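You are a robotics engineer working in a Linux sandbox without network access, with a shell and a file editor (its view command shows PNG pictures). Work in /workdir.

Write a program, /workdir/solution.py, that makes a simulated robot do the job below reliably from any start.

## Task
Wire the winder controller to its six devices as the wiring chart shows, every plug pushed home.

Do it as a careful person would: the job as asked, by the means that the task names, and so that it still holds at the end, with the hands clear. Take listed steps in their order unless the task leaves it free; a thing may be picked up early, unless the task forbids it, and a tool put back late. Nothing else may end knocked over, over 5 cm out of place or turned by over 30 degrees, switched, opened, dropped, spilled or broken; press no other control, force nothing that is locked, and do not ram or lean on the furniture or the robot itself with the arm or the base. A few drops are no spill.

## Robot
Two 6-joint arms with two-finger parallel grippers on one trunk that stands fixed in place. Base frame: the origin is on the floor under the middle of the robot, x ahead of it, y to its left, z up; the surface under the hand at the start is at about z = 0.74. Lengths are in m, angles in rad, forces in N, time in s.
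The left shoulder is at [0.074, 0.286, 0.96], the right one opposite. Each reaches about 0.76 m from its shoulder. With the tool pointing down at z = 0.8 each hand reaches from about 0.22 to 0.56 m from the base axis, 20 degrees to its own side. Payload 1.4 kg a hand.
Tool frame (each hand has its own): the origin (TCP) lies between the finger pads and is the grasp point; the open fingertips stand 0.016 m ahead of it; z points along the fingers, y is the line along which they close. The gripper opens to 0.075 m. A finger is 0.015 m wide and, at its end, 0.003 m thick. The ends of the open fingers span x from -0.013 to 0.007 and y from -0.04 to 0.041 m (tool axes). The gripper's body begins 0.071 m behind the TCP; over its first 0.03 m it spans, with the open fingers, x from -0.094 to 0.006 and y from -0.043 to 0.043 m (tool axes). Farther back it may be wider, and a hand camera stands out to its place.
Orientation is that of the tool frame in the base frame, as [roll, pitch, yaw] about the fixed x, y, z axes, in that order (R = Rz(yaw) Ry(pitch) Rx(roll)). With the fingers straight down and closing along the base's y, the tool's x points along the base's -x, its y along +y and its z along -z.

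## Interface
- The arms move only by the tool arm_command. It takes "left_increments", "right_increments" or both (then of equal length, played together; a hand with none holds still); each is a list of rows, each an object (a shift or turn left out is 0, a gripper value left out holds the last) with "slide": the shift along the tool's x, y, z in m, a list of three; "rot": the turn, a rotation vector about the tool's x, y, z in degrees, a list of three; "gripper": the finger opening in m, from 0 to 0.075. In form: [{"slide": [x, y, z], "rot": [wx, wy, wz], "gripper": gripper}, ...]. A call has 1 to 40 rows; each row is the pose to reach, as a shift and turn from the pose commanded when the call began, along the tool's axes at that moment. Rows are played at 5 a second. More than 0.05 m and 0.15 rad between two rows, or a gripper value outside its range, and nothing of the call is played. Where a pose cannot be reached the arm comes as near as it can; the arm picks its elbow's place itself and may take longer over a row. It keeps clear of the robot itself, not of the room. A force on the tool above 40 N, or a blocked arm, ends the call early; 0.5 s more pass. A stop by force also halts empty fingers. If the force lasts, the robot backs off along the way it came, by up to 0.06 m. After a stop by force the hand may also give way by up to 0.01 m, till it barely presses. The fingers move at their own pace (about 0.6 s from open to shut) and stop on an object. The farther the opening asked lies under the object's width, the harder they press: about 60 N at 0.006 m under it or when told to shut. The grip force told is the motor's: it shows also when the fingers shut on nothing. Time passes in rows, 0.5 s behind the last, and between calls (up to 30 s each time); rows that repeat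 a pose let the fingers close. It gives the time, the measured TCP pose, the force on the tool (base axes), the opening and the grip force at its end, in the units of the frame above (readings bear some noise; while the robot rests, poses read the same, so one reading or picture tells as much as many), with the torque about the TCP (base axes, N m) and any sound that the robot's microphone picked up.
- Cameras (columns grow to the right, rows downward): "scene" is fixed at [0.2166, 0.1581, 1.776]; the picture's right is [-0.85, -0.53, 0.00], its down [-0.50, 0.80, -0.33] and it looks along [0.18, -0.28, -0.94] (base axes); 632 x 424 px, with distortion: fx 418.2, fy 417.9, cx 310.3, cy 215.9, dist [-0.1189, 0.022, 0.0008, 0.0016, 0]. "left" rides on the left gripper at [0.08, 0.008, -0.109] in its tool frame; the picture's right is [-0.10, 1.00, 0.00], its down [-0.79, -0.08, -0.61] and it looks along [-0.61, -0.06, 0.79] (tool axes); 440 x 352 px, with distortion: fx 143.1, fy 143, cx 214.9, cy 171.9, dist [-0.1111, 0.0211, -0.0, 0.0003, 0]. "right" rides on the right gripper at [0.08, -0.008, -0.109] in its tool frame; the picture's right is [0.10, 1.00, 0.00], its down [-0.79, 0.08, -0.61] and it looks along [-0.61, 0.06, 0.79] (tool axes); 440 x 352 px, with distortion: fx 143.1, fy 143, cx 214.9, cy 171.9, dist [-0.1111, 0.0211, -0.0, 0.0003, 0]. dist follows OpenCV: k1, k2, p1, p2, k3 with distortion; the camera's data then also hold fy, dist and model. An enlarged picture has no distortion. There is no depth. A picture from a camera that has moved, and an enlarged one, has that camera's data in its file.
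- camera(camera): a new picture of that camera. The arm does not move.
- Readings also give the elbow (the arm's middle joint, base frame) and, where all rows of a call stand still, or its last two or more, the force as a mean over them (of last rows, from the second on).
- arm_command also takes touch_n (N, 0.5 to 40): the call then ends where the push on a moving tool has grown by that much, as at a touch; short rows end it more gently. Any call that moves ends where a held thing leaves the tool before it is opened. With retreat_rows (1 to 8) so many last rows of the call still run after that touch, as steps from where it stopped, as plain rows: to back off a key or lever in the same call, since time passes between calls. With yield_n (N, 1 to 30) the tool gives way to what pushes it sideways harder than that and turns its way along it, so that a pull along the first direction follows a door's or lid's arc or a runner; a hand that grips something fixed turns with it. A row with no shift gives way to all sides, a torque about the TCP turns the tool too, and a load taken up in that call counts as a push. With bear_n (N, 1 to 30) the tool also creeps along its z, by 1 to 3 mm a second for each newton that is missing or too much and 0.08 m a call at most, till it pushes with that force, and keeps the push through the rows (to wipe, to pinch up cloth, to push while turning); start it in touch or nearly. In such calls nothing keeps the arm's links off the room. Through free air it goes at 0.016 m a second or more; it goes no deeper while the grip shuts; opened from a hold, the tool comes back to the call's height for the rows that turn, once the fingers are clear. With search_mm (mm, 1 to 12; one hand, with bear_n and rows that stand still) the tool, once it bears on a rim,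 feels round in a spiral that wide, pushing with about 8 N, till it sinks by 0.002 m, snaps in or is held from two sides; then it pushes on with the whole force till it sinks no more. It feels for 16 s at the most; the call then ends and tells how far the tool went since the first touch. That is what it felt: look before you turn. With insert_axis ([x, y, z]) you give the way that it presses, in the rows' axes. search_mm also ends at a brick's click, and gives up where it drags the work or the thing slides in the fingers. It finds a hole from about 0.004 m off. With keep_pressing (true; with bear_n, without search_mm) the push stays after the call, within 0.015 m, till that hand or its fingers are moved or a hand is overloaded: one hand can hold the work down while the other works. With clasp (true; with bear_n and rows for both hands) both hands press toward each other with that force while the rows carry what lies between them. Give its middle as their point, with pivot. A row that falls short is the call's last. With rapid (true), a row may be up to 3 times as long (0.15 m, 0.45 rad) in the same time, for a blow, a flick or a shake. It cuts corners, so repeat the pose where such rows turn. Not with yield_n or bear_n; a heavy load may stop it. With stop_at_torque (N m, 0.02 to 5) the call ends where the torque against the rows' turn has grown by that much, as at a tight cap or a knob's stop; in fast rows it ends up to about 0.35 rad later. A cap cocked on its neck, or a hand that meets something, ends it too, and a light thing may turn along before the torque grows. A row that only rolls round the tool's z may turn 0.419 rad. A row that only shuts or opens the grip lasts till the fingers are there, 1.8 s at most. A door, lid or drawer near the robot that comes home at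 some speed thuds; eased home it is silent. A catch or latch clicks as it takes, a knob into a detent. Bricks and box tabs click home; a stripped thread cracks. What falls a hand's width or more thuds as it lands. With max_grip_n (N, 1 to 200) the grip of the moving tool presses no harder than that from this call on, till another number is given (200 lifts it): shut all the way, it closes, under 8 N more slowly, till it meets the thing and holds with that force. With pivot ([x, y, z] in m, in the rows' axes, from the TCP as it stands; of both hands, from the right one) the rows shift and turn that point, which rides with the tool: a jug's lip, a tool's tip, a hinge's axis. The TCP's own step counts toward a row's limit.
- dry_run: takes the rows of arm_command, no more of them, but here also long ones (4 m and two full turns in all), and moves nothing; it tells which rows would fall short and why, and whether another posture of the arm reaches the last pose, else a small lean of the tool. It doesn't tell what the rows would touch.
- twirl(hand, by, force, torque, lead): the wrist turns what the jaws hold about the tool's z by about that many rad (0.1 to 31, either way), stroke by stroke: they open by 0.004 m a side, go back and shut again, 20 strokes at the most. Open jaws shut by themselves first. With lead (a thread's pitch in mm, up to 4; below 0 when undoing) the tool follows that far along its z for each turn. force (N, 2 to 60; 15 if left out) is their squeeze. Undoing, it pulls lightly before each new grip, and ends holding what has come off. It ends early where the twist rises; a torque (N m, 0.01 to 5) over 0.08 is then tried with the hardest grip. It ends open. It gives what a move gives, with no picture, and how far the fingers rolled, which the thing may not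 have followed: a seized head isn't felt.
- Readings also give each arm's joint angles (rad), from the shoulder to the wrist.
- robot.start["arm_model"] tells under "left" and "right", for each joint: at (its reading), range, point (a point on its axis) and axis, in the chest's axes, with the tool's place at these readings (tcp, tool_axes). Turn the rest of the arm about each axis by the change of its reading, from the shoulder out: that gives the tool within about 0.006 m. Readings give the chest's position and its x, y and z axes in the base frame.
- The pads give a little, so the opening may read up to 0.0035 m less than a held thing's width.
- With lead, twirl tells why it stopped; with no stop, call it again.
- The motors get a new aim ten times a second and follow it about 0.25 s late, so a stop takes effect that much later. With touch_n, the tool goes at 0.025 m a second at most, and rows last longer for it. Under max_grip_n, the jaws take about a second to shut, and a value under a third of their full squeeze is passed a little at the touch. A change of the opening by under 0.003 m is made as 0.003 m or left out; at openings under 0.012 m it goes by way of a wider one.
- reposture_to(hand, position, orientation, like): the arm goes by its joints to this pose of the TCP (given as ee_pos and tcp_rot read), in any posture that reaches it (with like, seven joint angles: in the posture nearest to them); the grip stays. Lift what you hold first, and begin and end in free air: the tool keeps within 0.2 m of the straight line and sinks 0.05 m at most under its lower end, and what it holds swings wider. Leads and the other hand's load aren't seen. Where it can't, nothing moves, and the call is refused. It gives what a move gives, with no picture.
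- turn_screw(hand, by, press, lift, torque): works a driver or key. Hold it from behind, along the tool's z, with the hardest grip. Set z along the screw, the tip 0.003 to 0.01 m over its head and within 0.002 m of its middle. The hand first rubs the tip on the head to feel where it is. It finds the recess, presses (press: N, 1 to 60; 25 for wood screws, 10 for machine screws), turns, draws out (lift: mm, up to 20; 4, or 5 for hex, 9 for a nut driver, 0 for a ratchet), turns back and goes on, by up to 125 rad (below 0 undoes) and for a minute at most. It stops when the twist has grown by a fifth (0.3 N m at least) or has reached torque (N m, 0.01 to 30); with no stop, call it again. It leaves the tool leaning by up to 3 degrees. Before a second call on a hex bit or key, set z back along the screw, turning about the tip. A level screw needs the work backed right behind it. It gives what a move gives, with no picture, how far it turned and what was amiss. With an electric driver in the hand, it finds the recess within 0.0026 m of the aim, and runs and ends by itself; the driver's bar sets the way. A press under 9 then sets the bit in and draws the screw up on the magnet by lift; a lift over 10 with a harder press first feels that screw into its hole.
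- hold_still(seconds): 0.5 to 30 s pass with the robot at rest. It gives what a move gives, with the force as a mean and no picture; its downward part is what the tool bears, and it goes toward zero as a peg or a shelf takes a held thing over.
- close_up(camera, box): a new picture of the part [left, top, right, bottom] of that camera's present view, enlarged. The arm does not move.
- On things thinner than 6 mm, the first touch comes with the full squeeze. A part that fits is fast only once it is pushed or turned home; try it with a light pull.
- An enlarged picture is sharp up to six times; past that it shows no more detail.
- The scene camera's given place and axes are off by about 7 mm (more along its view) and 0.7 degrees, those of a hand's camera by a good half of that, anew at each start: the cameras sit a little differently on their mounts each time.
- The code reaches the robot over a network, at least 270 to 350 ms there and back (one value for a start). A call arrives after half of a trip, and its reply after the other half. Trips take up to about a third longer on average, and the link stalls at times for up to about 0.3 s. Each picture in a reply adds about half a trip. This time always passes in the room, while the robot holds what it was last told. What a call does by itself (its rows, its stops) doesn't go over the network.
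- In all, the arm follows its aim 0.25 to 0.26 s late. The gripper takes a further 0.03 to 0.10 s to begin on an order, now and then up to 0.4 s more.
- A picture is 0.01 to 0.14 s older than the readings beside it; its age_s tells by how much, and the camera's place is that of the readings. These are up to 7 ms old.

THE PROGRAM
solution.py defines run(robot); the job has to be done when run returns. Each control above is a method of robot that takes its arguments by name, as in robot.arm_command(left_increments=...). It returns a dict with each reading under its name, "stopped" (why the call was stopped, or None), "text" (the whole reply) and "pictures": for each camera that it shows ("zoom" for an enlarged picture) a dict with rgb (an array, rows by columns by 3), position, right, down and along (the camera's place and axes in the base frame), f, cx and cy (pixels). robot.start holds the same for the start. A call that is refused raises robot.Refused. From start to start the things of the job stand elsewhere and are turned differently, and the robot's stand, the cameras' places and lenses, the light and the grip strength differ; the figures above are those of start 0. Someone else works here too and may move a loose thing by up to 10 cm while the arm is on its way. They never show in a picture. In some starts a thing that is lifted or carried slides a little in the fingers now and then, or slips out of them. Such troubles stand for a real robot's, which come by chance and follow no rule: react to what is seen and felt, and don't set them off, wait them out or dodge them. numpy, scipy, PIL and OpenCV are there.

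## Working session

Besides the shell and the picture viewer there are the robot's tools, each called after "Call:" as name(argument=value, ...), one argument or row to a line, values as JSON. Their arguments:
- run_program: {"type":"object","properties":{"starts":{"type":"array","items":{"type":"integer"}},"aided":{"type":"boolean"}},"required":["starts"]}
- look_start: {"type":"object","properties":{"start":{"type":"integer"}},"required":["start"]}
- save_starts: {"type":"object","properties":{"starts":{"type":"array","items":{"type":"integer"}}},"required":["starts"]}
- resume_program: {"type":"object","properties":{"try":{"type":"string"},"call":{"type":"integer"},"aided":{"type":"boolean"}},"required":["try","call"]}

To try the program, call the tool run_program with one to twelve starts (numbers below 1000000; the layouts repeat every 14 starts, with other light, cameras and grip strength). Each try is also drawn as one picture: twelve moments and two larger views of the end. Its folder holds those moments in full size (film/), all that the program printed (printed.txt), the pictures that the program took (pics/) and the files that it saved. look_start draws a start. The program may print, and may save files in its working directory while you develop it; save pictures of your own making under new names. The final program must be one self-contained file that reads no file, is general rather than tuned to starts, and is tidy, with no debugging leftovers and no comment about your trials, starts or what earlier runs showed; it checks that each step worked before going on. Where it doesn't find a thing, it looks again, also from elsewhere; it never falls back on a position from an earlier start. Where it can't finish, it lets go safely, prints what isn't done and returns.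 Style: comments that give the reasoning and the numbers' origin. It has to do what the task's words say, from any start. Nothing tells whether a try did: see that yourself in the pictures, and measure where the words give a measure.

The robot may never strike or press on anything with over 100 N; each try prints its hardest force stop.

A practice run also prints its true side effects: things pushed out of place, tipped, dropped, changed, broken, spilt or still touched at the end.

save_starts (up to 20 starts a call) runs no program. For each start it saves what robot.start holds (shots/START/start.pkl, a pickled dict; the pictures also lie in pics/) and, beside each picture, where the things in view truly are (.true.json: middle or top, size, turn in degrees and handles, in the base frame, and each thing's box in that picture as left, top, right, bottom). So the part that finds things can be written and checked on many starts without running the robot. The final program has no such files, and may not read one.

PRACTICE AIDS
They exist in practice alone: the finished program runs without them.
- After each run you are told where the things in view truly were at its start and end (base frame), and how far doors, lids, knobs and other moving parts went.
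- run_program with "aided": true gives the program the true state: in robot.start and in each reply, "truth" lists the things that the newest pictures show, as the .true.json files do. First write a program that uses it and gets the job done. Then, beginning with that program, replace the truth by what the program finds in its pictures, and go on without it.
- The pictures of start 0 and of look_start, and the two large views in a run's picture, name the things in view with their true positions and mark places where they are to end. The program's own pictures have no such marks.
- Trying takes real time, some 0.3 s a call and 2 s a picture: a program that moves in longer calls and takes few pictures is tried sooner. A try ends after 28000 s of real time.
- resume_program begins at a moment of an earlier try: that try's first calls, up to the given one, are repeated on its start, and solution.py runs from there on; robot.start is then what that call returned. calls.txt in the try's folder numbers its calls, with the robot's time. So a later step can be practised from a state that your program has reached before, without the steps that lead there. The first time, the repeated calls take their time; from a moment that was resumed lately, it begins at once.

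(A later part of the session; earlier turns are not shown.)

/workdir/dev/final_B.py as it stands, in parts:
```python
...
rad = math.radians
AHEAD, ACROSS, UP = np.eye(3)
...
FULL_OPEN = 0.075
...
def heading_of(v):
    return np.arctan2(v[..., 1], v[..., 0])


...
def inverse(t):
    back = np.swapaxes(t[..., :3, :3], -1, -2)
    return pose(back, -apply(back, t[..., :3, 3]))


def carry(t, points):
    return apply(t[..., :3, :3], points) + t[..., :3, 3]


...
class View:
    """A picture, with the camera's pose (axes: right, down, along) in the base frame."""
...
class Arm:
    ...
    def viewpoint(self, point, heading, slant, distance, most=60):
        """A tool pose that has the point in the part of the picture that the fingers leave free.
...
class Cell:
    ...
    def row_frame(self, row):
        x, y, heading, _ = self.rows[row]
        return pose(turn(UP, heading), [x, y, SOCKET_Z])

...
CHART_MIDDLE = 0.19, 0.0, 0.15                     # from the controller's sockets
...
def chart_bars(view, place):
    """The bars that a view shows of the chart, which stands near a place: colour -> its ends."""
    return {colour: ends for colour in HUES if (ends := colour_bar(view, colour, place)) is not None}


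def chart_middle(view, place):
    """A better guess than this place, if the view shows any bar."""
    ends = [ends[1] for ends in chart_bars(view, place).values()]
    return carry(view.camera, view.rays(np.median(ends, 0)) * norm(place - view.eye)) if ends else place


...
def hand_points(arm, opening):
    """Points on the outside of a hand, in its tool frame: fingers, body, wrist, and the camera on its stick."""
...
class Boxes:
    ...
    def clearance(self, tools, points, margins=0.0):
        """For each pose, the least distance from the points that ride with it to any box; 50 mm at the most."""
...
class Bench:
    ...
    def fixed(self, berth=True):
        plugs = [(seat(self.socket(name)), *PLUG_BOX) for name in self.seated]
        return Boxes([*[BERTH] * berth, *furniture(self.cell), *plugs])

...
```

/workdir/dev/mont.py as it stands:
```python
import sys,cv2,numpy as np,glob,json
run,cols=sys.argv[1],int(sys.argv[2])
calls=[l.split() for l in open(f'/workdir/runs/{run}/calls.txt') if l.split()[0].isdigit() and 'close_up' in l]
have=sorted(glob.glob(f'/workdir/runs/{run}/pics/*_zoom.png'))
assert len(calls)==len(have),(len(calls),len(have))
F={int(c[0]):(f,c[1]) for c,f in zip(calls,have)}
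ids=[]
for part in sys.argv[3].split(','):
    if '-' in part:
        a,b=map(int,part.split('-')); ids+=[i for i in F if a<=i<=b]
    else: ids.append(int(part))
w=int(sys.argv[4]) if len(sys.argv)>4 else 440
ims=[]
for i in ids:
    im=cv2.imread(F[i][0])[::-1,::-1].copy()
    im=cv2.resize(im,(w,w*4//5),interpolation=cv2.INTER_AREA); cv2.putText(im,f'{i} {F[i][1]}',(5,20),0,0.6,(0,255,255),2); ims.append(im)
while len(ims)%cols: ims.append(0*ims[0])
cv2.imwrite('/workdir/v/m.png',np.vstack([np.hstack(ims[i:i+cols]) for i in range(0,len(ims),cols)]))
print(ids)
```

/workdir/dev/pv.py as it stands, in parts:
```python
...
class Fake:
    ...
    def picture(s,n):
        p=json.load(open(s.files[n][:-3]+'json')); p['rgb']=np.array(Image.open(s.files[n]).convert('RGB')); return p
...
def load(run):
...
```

Call:
run_program(
  starts=[131,133,123,124],
)

```text
start 131: the program ran to its end; ended at 659 s after 242 calls; force stops 0; side effects: none; picture: runs/045_start131/film.png
truly, at the start (base frame, m): orange lead middle [0.28, 0.02, 0.743]; orange plug middle [0.269, 0.254, 0.748], turned 3.0 degrees; orange plug middle [0.291, -0.214, 0.748], turned -177.0 degrees; purple lead middle [0.453, -0.11, 0.743]; purple plug middle [0.428, 0.121, 0.748], turned 3.0 degrees; purple plug middle [0.498, -0.338, 0.748], turned -173.0 degrees; yellow lead middle [0.339, -0.013, 0.743]; yellow plug middle [0.336, 0.221, 0.748], turned 1.0 degrees; yellow plug middle [0.342, -0.246, 0.748], turned -179.0 degrees; red lead middle [0.239, -0.089, 0.743]; red plug middle [0.245, 0.145, 0.748], turned -2.0 degrees; red plug middle [0.232, -0.323, 0.748], turned 178.0 degrees; blue lead middle [0.482, -0.027, 0.744]; blue plug middle [0.503, 0.206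, 0.748], turned -4.0 degrees; blue plug middle [0.442, -0.257, 0.749], turned 169.0 degrees; white lead middle [0.396, -0.006, 0.743]
truly, at the end (base frame, m): orange lead middle [0.326, 0.091, 0.76]; orange plug middle [0.285, 0.273, 0.782], turned -1.0 degrees; orange plug middle [0.504, 0.04, 0.781], turned -88.0 degrees; purple lead middle [0.362, 0.078, 0.761]; purple plug middle [0.504, -0.02, 0.782], turned -90.0 degrees; purple plug middle [0.375, 0.274, 0.782], turned 1.0 degrees; yellow lead middle [0.4, 0.135, 0.763]; yellow plug middle [0.504, 0.1, 0.782], turned 91.0 degrees; yellow plug middle [0.465, 0.274, 0.782], turned -180.0 degrees; red lead middle [0.331, -0.207, 0.761]; red plug middle [0.504, -0.2, 0.782], turned -90.0 degrees; red plug middle [0.285, -0.374, 0.782], turned -180.0 degrees; blue lead middle [0.361, -0.193, 0.759]; blue plug middle [0.504, -0.14, 0.782], turned -90.0 degrees; blue plug middle [0.375, -0.374, 0.782], turned -180.0 degrees; white lead middle [0.408, -0.185, 0.762]
The yellow lead goes from controller socket 1 to left socket 3
The orange lead goes from controller socket 2 to left socket 1
The purple lead goes from controller socket 3 to left socket 2
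The white lead goes from controller socket 4 to right socket 1
The blue lead goes from controller socket 5 to right socket 2
The red lead goes from controller socket 6 to right socket 3
Connection of the blue lead by the right hand
Connection of the blue lead by the right hand
Connection of the orange lead by the right hand
Connection of the orange lead by the right hand
Connection of the red lead by the right hand
Connection of the red lead by the right hand
Relaying of the yellow lead by the right hand
Connection of the white lead by the right hand
The plug in right socket 1 stands out by 2.3 mm
Connection of the white lead by the right hand
Connection of the yellow lead by the left hand
Connection of the yellow lead by the left hand
Connection of the purple lead by the right hand
Connection of the purple lead by the left hand
All twelve plugs are home.

start 133: the program ran to its end; ended at 253 s after 118 calls; force stops 0; side effects: none; picture: runs/045_start133/film.png
truly, at the start (base frame, m): orange lead middle [0.258, -0.034, 0.743]; orange plug middle [0.265, 0.2, 0.748], turned -2.0 degrees; orange plug middle [0.251, -0.268, 0.748], turned 178.0 degrees; purple lead middle [0.426, -0.168, 0.744]; purple plug middle [0.455, 0.064, 0.748], turned -5.0 degrees; purple plug middle [0.422, -0.401, 0.748], turned -174.0 degrees; yellow lead middle [0.294, -0.146, 0.743]; yellow plug middle [0.285, 0.088, 0.748], turned 2.0 degrees; yellow plug middle [0.302, -0.38, 0.748], turned -178.0 degrees; red lead middle [0.203, -0.124, 0.743]; red plug middle [0.186, 0.109, 0.748], turned 4.0 degrees; red plug middle [0.219, -0.358, 0.748], turned -176.0 degrees; blue lead middle [0.438, -0.086, 0.743]; blue plug middle [0.409, 0.144, 0.748],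 turned 0.0 degrees; blue plug middle [0.453, -0.316, 0.748], turned 177.0 degrees; white lead middle [0.353, -0.033, 0.743]
truly, at the end (base frame, m): orange lead middle [0.258, -0.034, 0.743]; orange plug middle [0.265, 0.2, 0.748], turned -2.0 degrees; orange plug middle [0.251, -0.268, 0.748], turned 178.0 degrees; purple lead middle [0.426, -0.168, 0.744]; purple plug middle [0.455, 0.064, 0.748], turned -5.0 degrees; purple plug middle [0.422, -0.401, 0.748], turned -174.0 degrees; yellow lead middle [0.294, -0.146, 0.743]; yellow plug middle [0.285, 0.088, 0.748], turned 2.0 degrees; yellow plug middle [0.302, -0.38, 0.748], turned -178.0 degrees; red lead middle [0.203, -0.124, 0.743]; red plug middle [0.186, 0.109, 0.748], turned 4.0 degrees; red plug middle [0.219, -0.358, 0.748], turned -176.0 degrees; blue lead middle [0.438, -0.086, 0.743]; blue plug middle [0.409, 0.144, 0.748], turned 0.0 degrees; blue plug middle [0.453, -0.316, 0.748], turned 177.0 degrees; white lead middle [0.353, -0.033, 0.743]
Trouble: no clear way for the right hand
Trouble: no clear way for the right hand
Trouble: no clear way for the right hand
Nothing is wired.

start 123: the program ran to its end; ended at 1102 s after 388 calls; force stops 0; side effects: none; picture: runs/045_start123/film.png
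truly, at the start (base frame, m): orange lead middle [0.35, -0.031, 0.743]; orange plug middle [0.352, 0.203, 0.748], turned -1.0 degrees; orange plug middle [0.348, -0.265, 0.748], turned 179.0 degrees; purple lead middle [0.501, -0.166, 0.744]; purple plug middle [0.541, 0.064, 0.748], turned -8.0 degrees; purple plug middle [0.459, -0.397, 0.748], turned 170.0 degrees; yellow lead middle [0.39, -0.166, 0.743]; yellow plug middle [0.392, 0.068, 0.748], turned -1.0 degrees; yellow plug middle [0.387, -0.4, 0.748], turned 180.0 degrees; red lead middle [0.295, -0.1, 0.743]; red plug middle [0.304, 0.134, 0.748], turned -2.0 degrees; red plug middle [0.286, -0.333, 0.748], turned 178.0 degrees; blue lead middle [0.522, -0.028, 0.743]; blue plug middle [0.483, 0.203, 0.748], turned 9.0 degrees; blue plug middle [0.558, -0.258, 0.748], turned -171.0 degrees; white lead middle [0.434, -0.069, 0.743]
truly, at the end (base frame, m): orange lead middle [0.373, 0.044, 0.76]; orange plug middle [0.335, 0.224, 0.782], turned 0.0 degrees; orange plug middle [0.554, -0.01, 0.782], turned -90.0 degrees; purple lead middle [0.416, 0.021, 0.759]; purple plug middle [0.425, 0.224, 0.782], turned 0.0 degrees; purple plug middle [0.553, -0.071, 0.782], turned -87.0 degrees; yellow lead middle [0.493, 0.058, 0.77]; yellow plug middle [0.515, 0.224, 0.782], turned 0.0 degrees; yellow plug middle [0.554, 0.05, 0.782], turned -90.0 degrees; red lead middle [0.378, -0.259, 0.758]; red plug middle [0.335, -0.424, 0.782], turned -180.0 degrees; red plug middle [0.554, -0.25, 0.782], turned -91.0 degrees; blue lead middle [0.46, -0.222, 0.766]; blue plug middle [0.426, -0.424, 0.782], turned 178.0 degrees; blue plug middle [0.553, -0.19, 0.781], turned -91.0 degrees; white lead middle [0.459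, -0.233, 0.759]
The yellow lead goes from controller socket 1 to left socket 3
The orange lead goes from controller socket 2 to left socket 1
The purple lead goes from controller socket 3 to left socket 2
The white lead goes from controller socket 4 to right socket 1
The blue lead goes from controller socket 5 to right socket 2
The red lead goes from controller socket 6 to right socket 3
Connection of the blue lead by the right hand
Connection of the blue lead by the right hand
Connection of the red lead by the right hand
Connection of the red lead by the right hand
Connection of the white lead by the right hand
Connection of the white lead by the right hand
The plug in controller socket 4 stands out by 3.8 mm
Connection of the orange lead by the right hand
Connection of the orange lead by the right hand
Connection of the orange lead by the right hand
Connection of the orange lead by the right hand
Trouble: the orange plug is no longer where it was seen
Connection of the orange lead by the right hand
Trouble: the right hand was stopped on its way: stopped in row 12 (right hand): the arm was blocked; the commanded pose is now the measured one
Connection of the purple lead by the right hand
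Connection of the purple lead by the right hand
Connection of the yellow lead by the right hand
Connection of the yellow lead by the left hand
Connection of the orange lead by the left hand
Trouble: the orange plug is no longer where it was seen
Connection of the orange lead by the right hand
Trouble: the orange plug is no longer where it was seen
Connection of the orange lead by the left hand
Trouble: the fingers were held up
Connection of the orange lead by the left hand
Trouble: the fingers were held up
Connection of the orange lead by the right hand
Connection of the orange lead by the left hand
All twelve plugs are home.

start 124: the program ran to its end; ended at 715 s after 263 calls; force stops 0; side effects: none; picture: runs/045_start124/film.png
truly, at the start (base frame, m): orange lead middle [0.279, 0.027, 0.744]; orange plug middle [0.298, 0.26, 0.748], turned -4.0 degrees; orange plug middle [0.246, -0.204, 0.749], turned 169.0 degrees; purple lead middle [0.379, -0.101, 0.743]; purple plug middle [0.356, 0.132, 0.748], turned 6.0 degrees; purple plug middle [0.401, -0.334, 0.748], turned -174.0 degrees; yellow lead middle [0.264, -0.093, 0.743]; yellow plug middle [0.273, 0.139, 0.748], turned -4.0 degrees; yellow plug middle [0.27, -0.326, 0.748], turned 176.0 degrees; red lead middle [0.205, -0.051, 0.743]; red plug middle [0.212, 0.183, 0.748], turned -2.0 degrees; red plug middle [0.197, -0.284, 0.748], turned 178.0 degrees; blue lead middle [0.426, -0.09, 0.743]; blue plug middle [0.395, 0.142, 0.748], turned 8.0 degrees; blue plug middle [0.457, -0.322, 0.748], turned -172.0 degrees; white lead middle [0.332, -0.079, 0.743]
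truly, at the end (base frame, m): orange lead middle [0.276, 0.091, 0.76]; orange plug middle [0.235, 0.274, 0.782], turned 0.0 degrees; orange plug middle [0.454, 0.04, 0.782], turned -90.0 degrees; purple lead middle [0.309, 0.08, 0.761]; purple plug middle [0.325, 0.274, 0.782], turned 0.0 degrees; purple plug middle [0.454, -0.02, 0.782], turned -90.0 degrees; yellow lead middle [0.341, 0.138, 0.761]; yellow plug middle [0.454, 0.1, 0.782], turned -91.0 degrees; yellow plug middle [0.415, 0.274, 0.782], turned -1.0 degrees; red lead middle [0.283, -0.204, 0.76]; red plug middle [0.235, -0.374, 0.782], turned -180.0 degrees; red plug middle [0.453, -0.2, 0.782], turned -91.0 degrees; blue lead middle [0.315, -0.189, 0.759]; blue plug middle [0.325, -0.374, 0.782], turned -180.0 degrees; blue plug middle [0.454, -0.14, 0.782], turned -91.0 degrees; white lead middle [0.358, -0.184, 0.761]
The yellow lead goes from controller socket 1 to left socket 3
The orange lead goes from controller socket 2 to left socket 1
The purple lead goes from controller socket 3 to left socket 2
The white lead goes from controller socket 4 to right socket 1
The blue lead goes from controller socket 5 to right socket 2
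The red lead goes from controller socket 6 to right socket 3
Connection of the blue lead by the right hand
Connection of the blue lead by the right hand
Connection of the red lead by the right hand
Connection of the red lead by the right hand
Connection of the orange lead by the right hand
Connection of the orange lead by the right hand
Connection of the orange lead by the left hand
Connection of the white lead by the right hand
Connection of the white lead by the right hand
Connection of the purple lead by the right hand
Connection of the purple lead by the right hand
Connection of the yellow lead by the right hand
Connection of the yellow lead by the left hand
All twelve plugs are home.
```

```bash
cd /workdir; cat runs/045_start133/calls.txt | awk '{printf "%s:%s:%s ", $1,$2,substr($4,1,1)} END{print ""}'; python dev/mont.py 045_start133 6 1-50 320
```

```text
1:3.8:a 2:6.1:a 3:6.4:c 4:7.0:c 5:9.1:a 6:9.5:c 7:10.1:c 8:14.3:a 9:14.8:c 10:15.4:c 11:17.9:a 12:18.4:c 13:23.7:a 14:24.1:c 15:29.1:a 16:33.8:a 17:34.2:c 18:34.8:c 19:38.0:a 20:38.4:c 21:39.0:c 22:42.9:a 23:43.3:c 24:43.9:c 25:45.8:a 26:46.2:c 27:53.0:a 28:53.4:c 29:54.1:c 30:59.1:a 31:59.5:c 32:64.0:a 33:64.4:c 34:67.5:a 35:69.7:a 36:70.2:c 37:72.6:a 38:77.9:a 39:78.3:c 40:83.9:a 41:88.3:a 42:88.7:c 43:89.3:c 44:91.2:a 45:91.5:c 46:92.1:c 47:96.5:a 48:96.9:c 49:97.4:c 50:99.5:a 51:99.9:c 52:105.3:a 53:105.6:c 54:110.7:a 55:115.5:a 56:115.8:c 57:116.5:c 58:119.5:a 59:120.0:c 60:120.7:c 61:124.6:a 62:125.0:c 63:125.6:c 64:127.5:a 65:127.9:c 66:136.8:a 67:137.2:c 68:137.8:c 69:143.1:a 70:143.5:c 71:147.1:a 72:147.4:c 73:150.2:a 74:152.1:a 75:152.5:c 76:154.8:a 77:160.5:a 78:160.9:c 79:166.7:a 80:171.1:a 81:171.4:c 82:172.1:c 83:174.0:a 84:174.4:c 85:175.0:c 86:179.3:a 87:179.8:c 88:180.3:c 89:182.4:a 90:183.0:c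 91:188.5:a 92:188.9:c 93:193.9:a 94:198.9:a 95:199.2:c 96:199.8:c 97:203.1:a 98:203.5:c 99:204.2:c 100:208.2:a 101:208.7:c 102:209.3:c 103:211.1:a 104:211.4:c 105:222.5:a 106:222.9:c 107:223.4:c 108:228.6:a 109:229.0:c 110:232.6:a 111:232.9:c 112:236.0:a 113:238.2:a 114:238.6:c 115:240.8:a 116:246.4:a 117:246.7:c 118:252.5:a 
[3, 4, 6, 7, 9, 10, 12, 14, 17, 18, 20, 21, 23, 24, 26, 28, 29, 31, 33, 36, 39, 42, 43, 45, 46, 48, 49]
```

View /workdir/v/m.png

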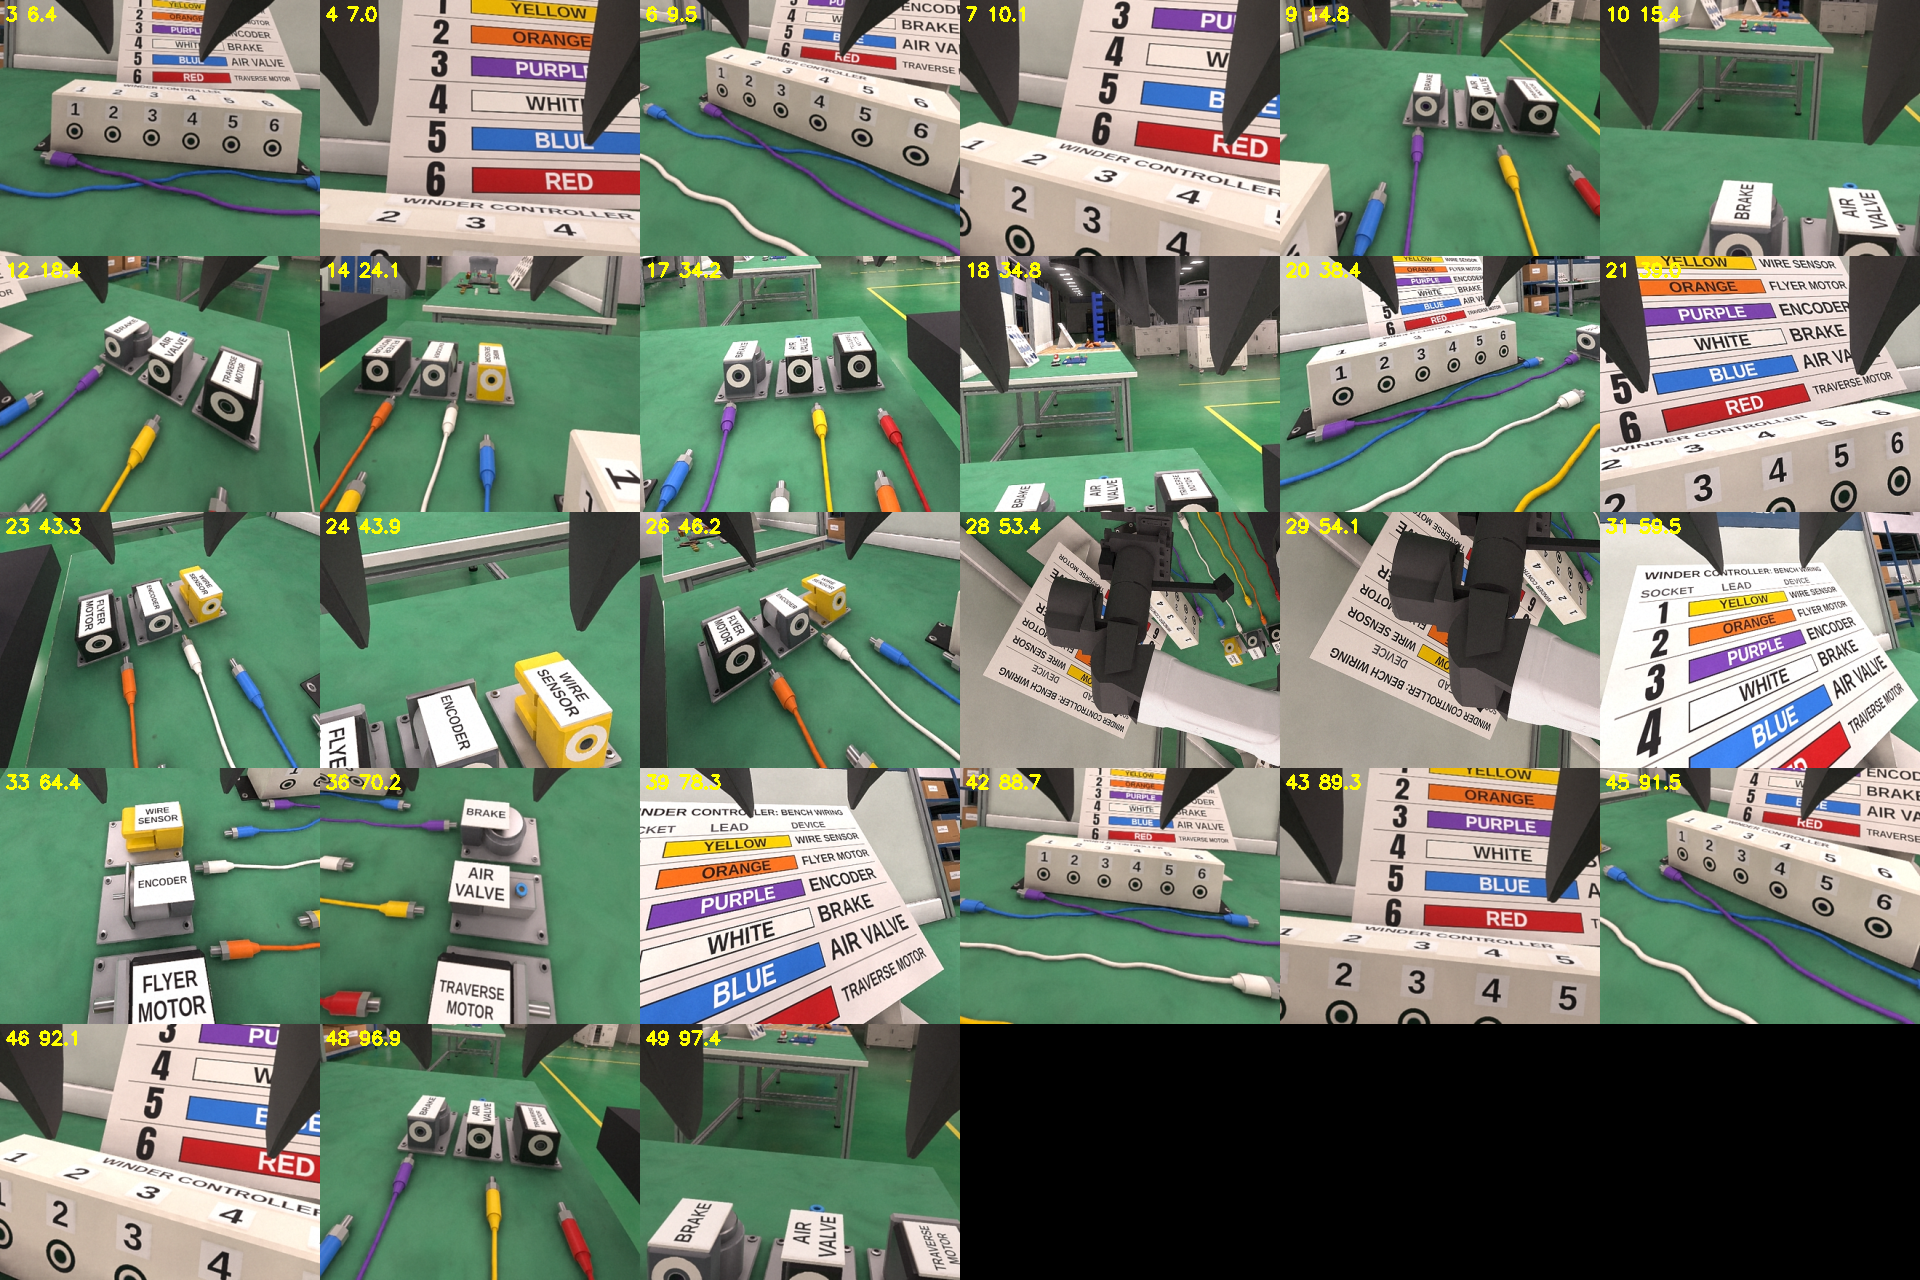

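Call:
save_starts(
  starts=[133,114,123,118],
)

```text
shots/133: start.pkl, pics/000_scene.true.json, pics/000_right.true.json, pics/000_left.true.json
shots/114: start.pkl, pics/000_scene.true.json, pics/000_right.true.json, pics/000_left.true.json
shots/123: start.pkl, pics/000_scene.true.json, pics/000_right.true.json, pics/000_left.true.json
shots/118: start.pkl, pics/000_scene.true.json, pics/000_right.true.json, pics/000_left.true.json
```

```bash
cd /workdir/dev; cat t86.py; cat > t93.py <<'EOF'
from pv import *
import pv
J,view=load('045_start133'); R=J.robot
C=J.cell.row_frame('controller'); place=carry(C,CHART_MIDDLE)
truth=ck.load('/workdir/dev/first/L7.ck',None); print('chart foot',carry(inverse(truth.cell.row_frame('controller')),truth.cell.chart[:3,3]), 'scene',R.start['pictures']['scene']['position'])
for n in (28,29,31,39):
    v=View(R.picture(n)) if n<30 else view(n,'left')
    place=chart_middle(v,place); print(n,list(chart_bars(v,place)),carry(inverse(C),place),'eye',carry(inverse(C),v.eye))
for arm in J.arms:
    for slant in (55,45,60):
        t=arm.viewpoint(place-0.03*UP,0.0,rad(slant),0.38)
        print(arm.side,slant,None if t is None else (np.round(t[:3,3],3),J.fixed().clearance(t,hand_points(arm,FULL_OPEN))))
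for L in range(14):
    K=ck.load(f'/workdir/dev/first/L{L}.ck',None); F=inverse(K.cell.row_frame('controller'))@K.cell.chart
    print(L,F[:3,3],round(math.degrees(heading_of(F[:3,0]))), np.round(K.cell.row_frame('controller')[:2,3],3))
EOF
python t93.py; python - <<'EOF'
import pickle,glob,numpy as np
for f in sorted(glob.glob('/workdir/shots/*/start.pkl'),key=lambda f:(int(f.split('/')[3])%14,int(f.split('/')[3]))):
    n=int(f.split('/')[3]); print(n%14,n,np.round(pickle.load(open(f,'rb'))['pictures']['scene']['position'],2))
EOF
```

```text
from pv import *
import pv,re,io,contextlib
def quietly(f,*a):
    with contextlib.redirect_stdout(io.StringIO()): return f(*a)
def labels_of(J):
    devices=[(row,k) for row in ("left","right") for k in range(3)]; labels={n:[] for n in devices}
    for view,name in itertools.product(J.cell.views,devices):
        if norm(view.eye-J.socket(name)[:3,3])<0.4 and (text:=device_label(view,J.socket(name))): labels[name].append(text)
    return labels
for run in sys.argv[1:]:
    if run.startswith('040'):
        J,view=quietly(load,run)
    else:
        R=rec.Replay(f'/workdir/runs/{run}/calls.pkl',0); J=Job(R); quietly(J.survey)
    labels=labels_of(J); out=[]
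    try:
        for v,place in J.chart_views():
            m=quietly(match_chart,list(chart_readings(v,place)),labels); out.append(m and m[0]==WIRING)
            if not run.startswith('038'): break
    except (AssertionError,IndexError): pass
    print(run,out)
survey: misfit 0.25 {'controller': [0.469, -0.101, -0.006, -0.006], 'right': [0.322, -0.441, -1.579, -0.008], 'left': [0.324, 0.242, 1.568, -0.005]}
0 0 [0.22 0.16 1.78]
1 1 [ 0.19 -0.31  1.79]
1 99 [ 0.16 -0.24  1.8 ]
2 2 [0.02 0.1  1.81]
2 114 [-0.01 -0.79  1.37]
3 3 [0.41 0.64 1.49]
4 4 [ 0.22 -0.75  1.47]
4 102 [ 0.3  -0.22  1.78]
4 116 [ 0.3  -0.26  1.77]
5 5 [-0.49  0.91  1.89]
5 117 [ 0.07 -0.97  1.64]
6 6 [ 0.15 -1.02  1.7 ]
6 118 [-0.02 -0.42  2.05]
7 7 [ 0.22 -0.66  1.58]
7 133 [ 0.06 -0.76  1.42]
8 8 [ 0.13 -0.2   2.2 ]
9 9 [ 0.21 -1.02  1.77]
9 135 [ 0.26 -0.82  1.46]
10 10 [-0.12 -0.25  2.1 ]
10 122 [ 0.05 -0.4   2.13]
11 11 [ 0.05 -0.19  2.15]
11 123 [ 0.25 -0.12  1.84]
12 12 [0.18 0.89 1.67]
13 13 [ 0.13 -0.29  1.76]
13 125 [ 0.11 -0.3   1.76]
13 139 [ 0.21 -0.18  1.8 ]Traceback (most recent call last):
  File "/workdir/dev/t93.py", line 5, in <module>
    truth=ck.load('/workdir/dev/first/L7.ck',None); print('chart foot',carry(inverse(truth.cell.row_frame('controller')),truth.cell.chart[:3,3]), 'scene',R.start['pictures']['scene']['position'])
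                                                                                                                         ~~~~~~~~~~~~~~~~^^^^^^
TypeError: 'NoneType' object is not subscriptable
```

```bash
cd /workdir/dev; cat > t93.py <<'EOF'
from pv import *
import pv
J,view=load('045_start133'); R=J.robot
C=J.cell.row_frame('controller'); place=carry(C,CHART_MIDDLE)
for n in (28,29,31,39):
    v=View(R.picture(n)) if n<30 else view(n,'left')
    place=chart_middle(v,place); print(n,list(chart_bars(v,place)),carry(inverse(C),place),'eye',carry(inverse(C),v.eye))
for arm in J.arms:
    for slant in (55,45,60):
        t=arm.viewpoint(place-0.03*UP,0.0,rad(slant),0.38)
        print(arm.side,slant,None if t is None else (np.round(t[:3,3],3),J.fixed().clearance(t,hand_points(arm,FULL_OPEN))))
for L in range(14):
    K=ck.load(f'/workdir/dev/first/L{L}.ck',None)
    if getattr(K.cell,'chart',None) is None: continue
    F=inverse(K.cell.row_frame('controller'))@K.cell.chart
    print(L,F[:3,3],round(math.degrees(heading_of(F[:3,0]))), np.round(K.cell.row_frame('controller')[:2,3],3))
EOF
python t93.py; grep -h "chart at" ../runs/*/log.txt ../runs/*/printed.txt 2>/dev/null | sort -u; cat rec.py; ls ../runs/*/calls.pkl | wc -l
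```

```text
survey: misfit 0.25 {'controller': [0.469, -0.101, -0.006, -0.006], 'right': [0.322, -0.441, -1.579, -0.008], 'left': [0.324, 0.242, 1.568, -0.005]}
28 ['yellow'] [ 0.2884 -0.0733  0.1878] eye [-0.4091 -0.6622  0.6427]
29 ['yellow'] [ 0.2881 -0.0729  0.1879] eye [-0.4091 -0.6622  0.6427]
31 ['orange', 'yellow', 'purple'] [ 0.2638 -0.1405  0.187 ] eye [-0.0638  0.0148  0.2572]
39 ['orange', 'yellow', 'purple'] [ 0.2674 -0.1281  0.1944] eye [-0.0963 -0.047   0.2239]
left 55 (array([ 0.503, -0.177,  1.09 ]), np.float64(-0.011374841965167873))
left 45 None
left 60 (array([ 0.499, -0.176,  1.046]), np.float64(-0.007759170595780893))
right 55 (array([ 0.561, -0.223,  1.162]), np.float64(0.017206451355421204))
right 45 (array([ 0.561, -0.223,  1.162]), np.float64(0.017206451355421204))
right 60 (array([ 0.542, -0.223,  1.122]), np.float64(-0.023511723072251578))
1 [ 0.1827 -0.0334  0.067 ] -16 [ 0.515 -0.105]
4 [0.1154 0.0009 0.067 ] 2 [ 0.575 -0.103]
5 [0.1039 0.0461 0.067 ] 13 [ 0.524 -0.058]
11 [ 0.1361 -0.0118  0.067 ] -8 [ 0.56  -0.103]
12 [ 0.1326 -0.1001  0.067 ] -19 [ 0.479 -0.054]
13 [ 0.178  -0.1252  0.067 ] 12 [ 0.482 -0.097]
chart at [ 0.133 -0.1    0.067] -20
chart at [ 0.136 -0.012  0.067] -8
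import pickle,sys,time,zlib
class Rec:
    """Records every call and reply."""
    def __init__(s,robot,name='calls.pkl'):
        s._r=robot; s.start=robot.start; s.Refused=robot.Refused; s.n=0; s._f=open(name,'wb'); pickle.dump(('start',{},robot.start,0),s._f)
    def __getattr__(s,k):
        if k.startswith('__'): raise AttributeError(k)
        def f(**kw):
            t=time.time(); r=getattr(s._r,k)(**kw); s.n+=1
            pickle.dump((k,kw,r,time.time()-t),s._f); s._f.flush(); return r
        return f
def load(path):
    out=[]; f=open(path,'rb')
    while True:
        try: out.append(pickle.load(f))
        except Exception: return out
def quiet():
    sys.stdout=open('log.txt','w',buffering=1)
class Replay:
    """Gives the recorded replies in their order."""
    class Refused(Exception): pass
    def __init__(s,path,n=0):
        s._c=load(path); s.start=s._c[0][2]; s.n=n
    def __getattr__(s,k):
        if k.startswith('_'): raise AttributeError(k)
        def f(**kw):
            s.n+=1; assert s._c[s.n][0]==k,(s.n,k,s._c[s.n][0]); return s._c[s.n][2]
        return f
49
```

View /workdir/runs/045_start133/film.png

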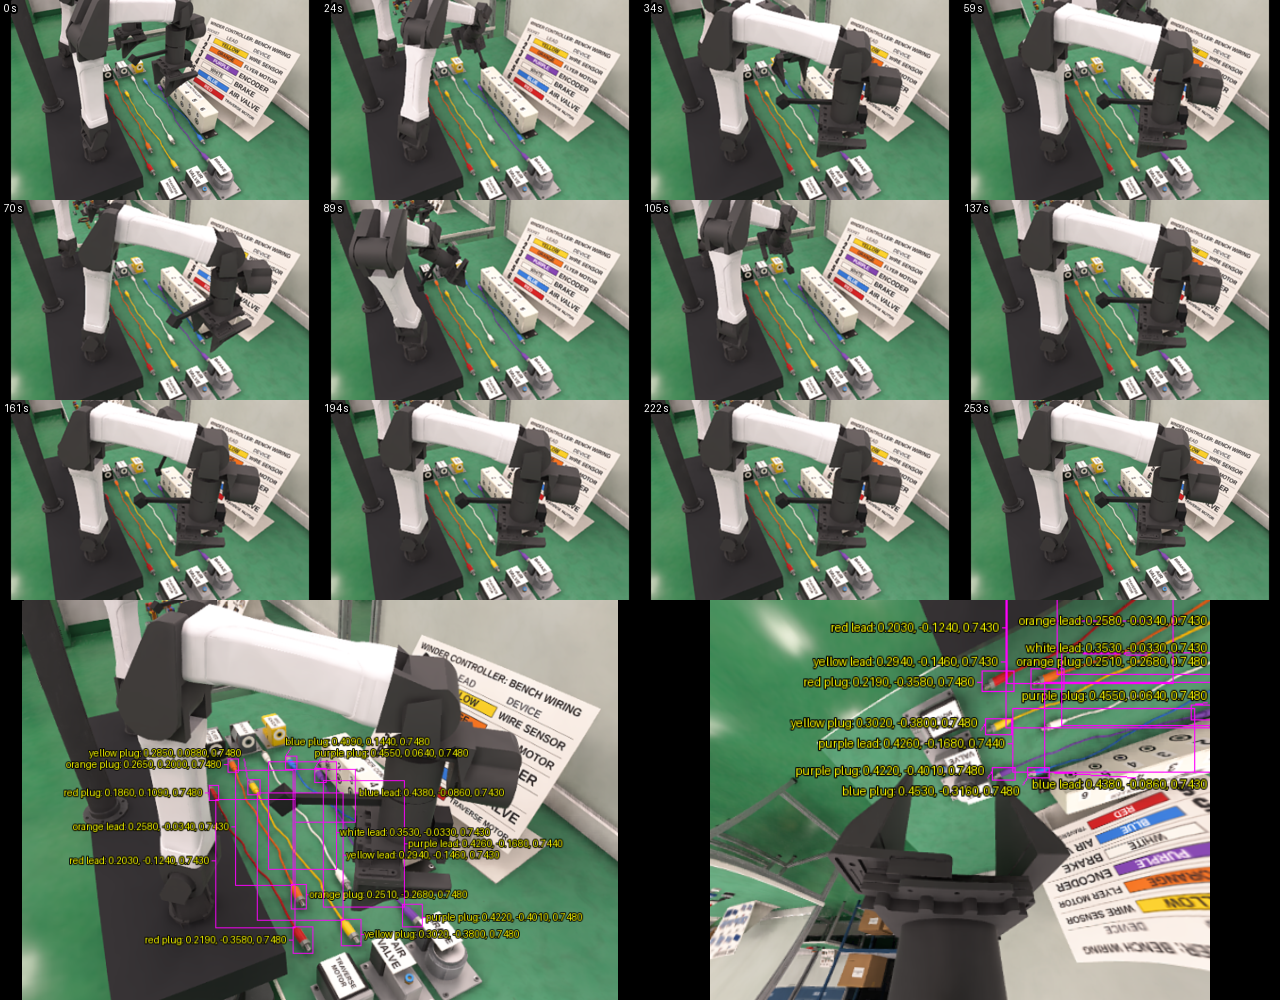

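```bash
cd /workdir; sed -n 135,388p runs/045_start123/calls.txt | awk '{printf "%s:%s:%s ", $1,$2,substr($4,1,1)} END{print ""}'; python dev/mont.py 045_start123 7 140-225 280
```

```text
135:358.2:a 136:361.5:a 137:367.6:a 138:367.9:c 139:369.4:a 140:376.6:a 141:381.5:a 142:384.1:a 143:385.8:a 144:386.2:c 145:387.7:a 146:389.0:a 147:396.1:a 148:401.2:a 149:401.5:c 150:404.5:a 151:404.9:c 152:410.9:a 153:411.3:c 154:413.6:a 155:415.8:a 156:418.7:a 157:420.4:a 158:424.2:a 159:428.3:a 160:434.9:a 161:435.2:c 162:436.7:a 163:443.6:a 164:448.7:a 165:449.0:c 166:452.0:a 167:452.3:c 168:458.3:a 169:458.6:c 170:460.9:a 171:463.2:a 172:466.1:a 173:467.7:a 174:471.6:a 175:475.7:a 176:482.1:a 177:482.4:c 178:483.9:a 179:491.1:a 180:496.2:a 181:496.5:c 182:499.5:a 183:499.9:c 184:503.6:a 185:504.0:c 186:506.5:a 187:506.8:c 188:510.1:a 189:510.4:c 190:514.4:a 191:514.8:c 192:516.9:a 193:519.0:a 194:523.5:a 195:523.8:c 196:528.1:a 197:531.0:a 198:531.4:c 199:534.4:a 200:534.8:c 201:539.5:a 202:539.8:c 203:542.1:a 204:544.4:a 205:550.5:a 206:554.4:a 207:561.0:a 208:561.4:c 209:562.9:a 210:571.4:a 211:576.6:a 212:576.9:c 213:579.9:a 214:580.3:c 215:585.3:a 216:585.7:c 217:587.8:a 218:590.5:a 219:595.9:a 220:596.3:c 221:597.9:a 222:605.0:a 223:607.7:a 224:609.4:a 225:609.7:c 226:611.4:a 227:612.7:a 228:619.8:a 229:624.7:a 230:628.8:a 231:629.2:c 232:632.3:a 233:632.7:c 234:637.6:a 235:637.9:c 236:640.0:a 237:642.2:a 238:647.0:a 239:650.2:a 240:656.0:a 241:656.4:c 242:657.9:a 243:666.4:a 244:669.9:a 245:670.3:c 246:673.2:a 247:673.5:c 248:675.8:a 249:678.1:a 250:684.6:a 251:685.0:c 252:687.3:a 253:689.5:a 254:698.6:a 255:702.5:a 256:702.8:c 257:704.4:a 258:713.3:a 259:714.5:a 260:719.6:a 261:720.0:c 262:722.5:a 263:722.9:c 264:727.1:a 265:727.5:c 266:734.5:a 267:734.9:c 268:740.4:a 269:740.7:c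 270:745.3:a 271:747.6:a 272:748.0:c 273:752.8:a 274:753.1:c 275:758.5:a 276:758.9:c 277:767.4:a 278:767.7:c 279:779.3:a 280:785.1:a 281:785.4:c 282:788.1:a 283:788.5:c 284:791.0:a 285:791.4:c 286:795.2:a 287:795.5:c 288:802.5:a 289:802.9:c 290:808.0:a 291:808.3:c 292:813.2:a 293:815.5:a 294:815.8:c 295:821.0:a 296:821.4:c 297:826.9:a 298:827.3:c 299:835.8:a 300:836.1:c 301:848.2:a 302:848.6:c 303:852.0:a 304:852.4:c 305:855.6:a 306:856.0:c 307:860.2:a 308:860.6:c 309:868.0:a 310:868.3:c 311:874.0:a 312:874.3:c 313:880.7:a 314:881.1:c 315:886.2:a 316:886.6:c 317:892.3:a 318:892.7:c 319:901.9:a 320:902.2:c 321:915.9:a 322:920.2:a 323:920.6:c 324:922.7:a 325:924.8:a 326:927.3:a 327:927.7:c 328:930.2:a 329:930.6:c 330:934.0:a 331:934.3:c 332:936.6:a 333:938.6:a 334:941.4:a 335:941.7:c 336:944.2:a 337:944.6:c 338:948.3:a 339:948.6:c 340:955.4:a 341:955.8:c 342:961.0:a 343:961.4:c 344:965.8:a 345:967.9:a 346:968.3:c 347:972.8:a 348:973.2:c 349:978.6:a 350:979.0:c 351:987.3:a 352:987.7:c 353:999.3:a 354:999.7:c 355:1001.8:a 356:1004.0:a 357:1007.7:a 358:1009.4:a 359:1014.5:a 360:1018.7:a 361:1025.1:a 362:1025.4:c 363:1026.9:a 364:1036.3:a 365:1041.5:a 366:1041.8:c 367:1044.8:a 368:1045.2:c 369:1048.2:a 370:1053.8:a 371:1054.2:c 372:1056.5:a 373:1059.1:a 374:1064.0:a 375:1064.4:c 376:1065.9:a 377:1074.0:a 378:1079.5:a 379:1084.4:a 380:1084.8:c 381:1087.3:a 382:1087.7:c 383:1091.8:a 384:1092.2:c 385:1095.3:a 386:1098.0:a 387:1098.3:c 388:1101.5:a 
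[144, 149, 151, 153, 161, 165, 167, 169, 177, 181, 183, 185, 187, 189, 191, 195, 198, 200, 202, 208, 212, 214, 216, 220, 225]
```

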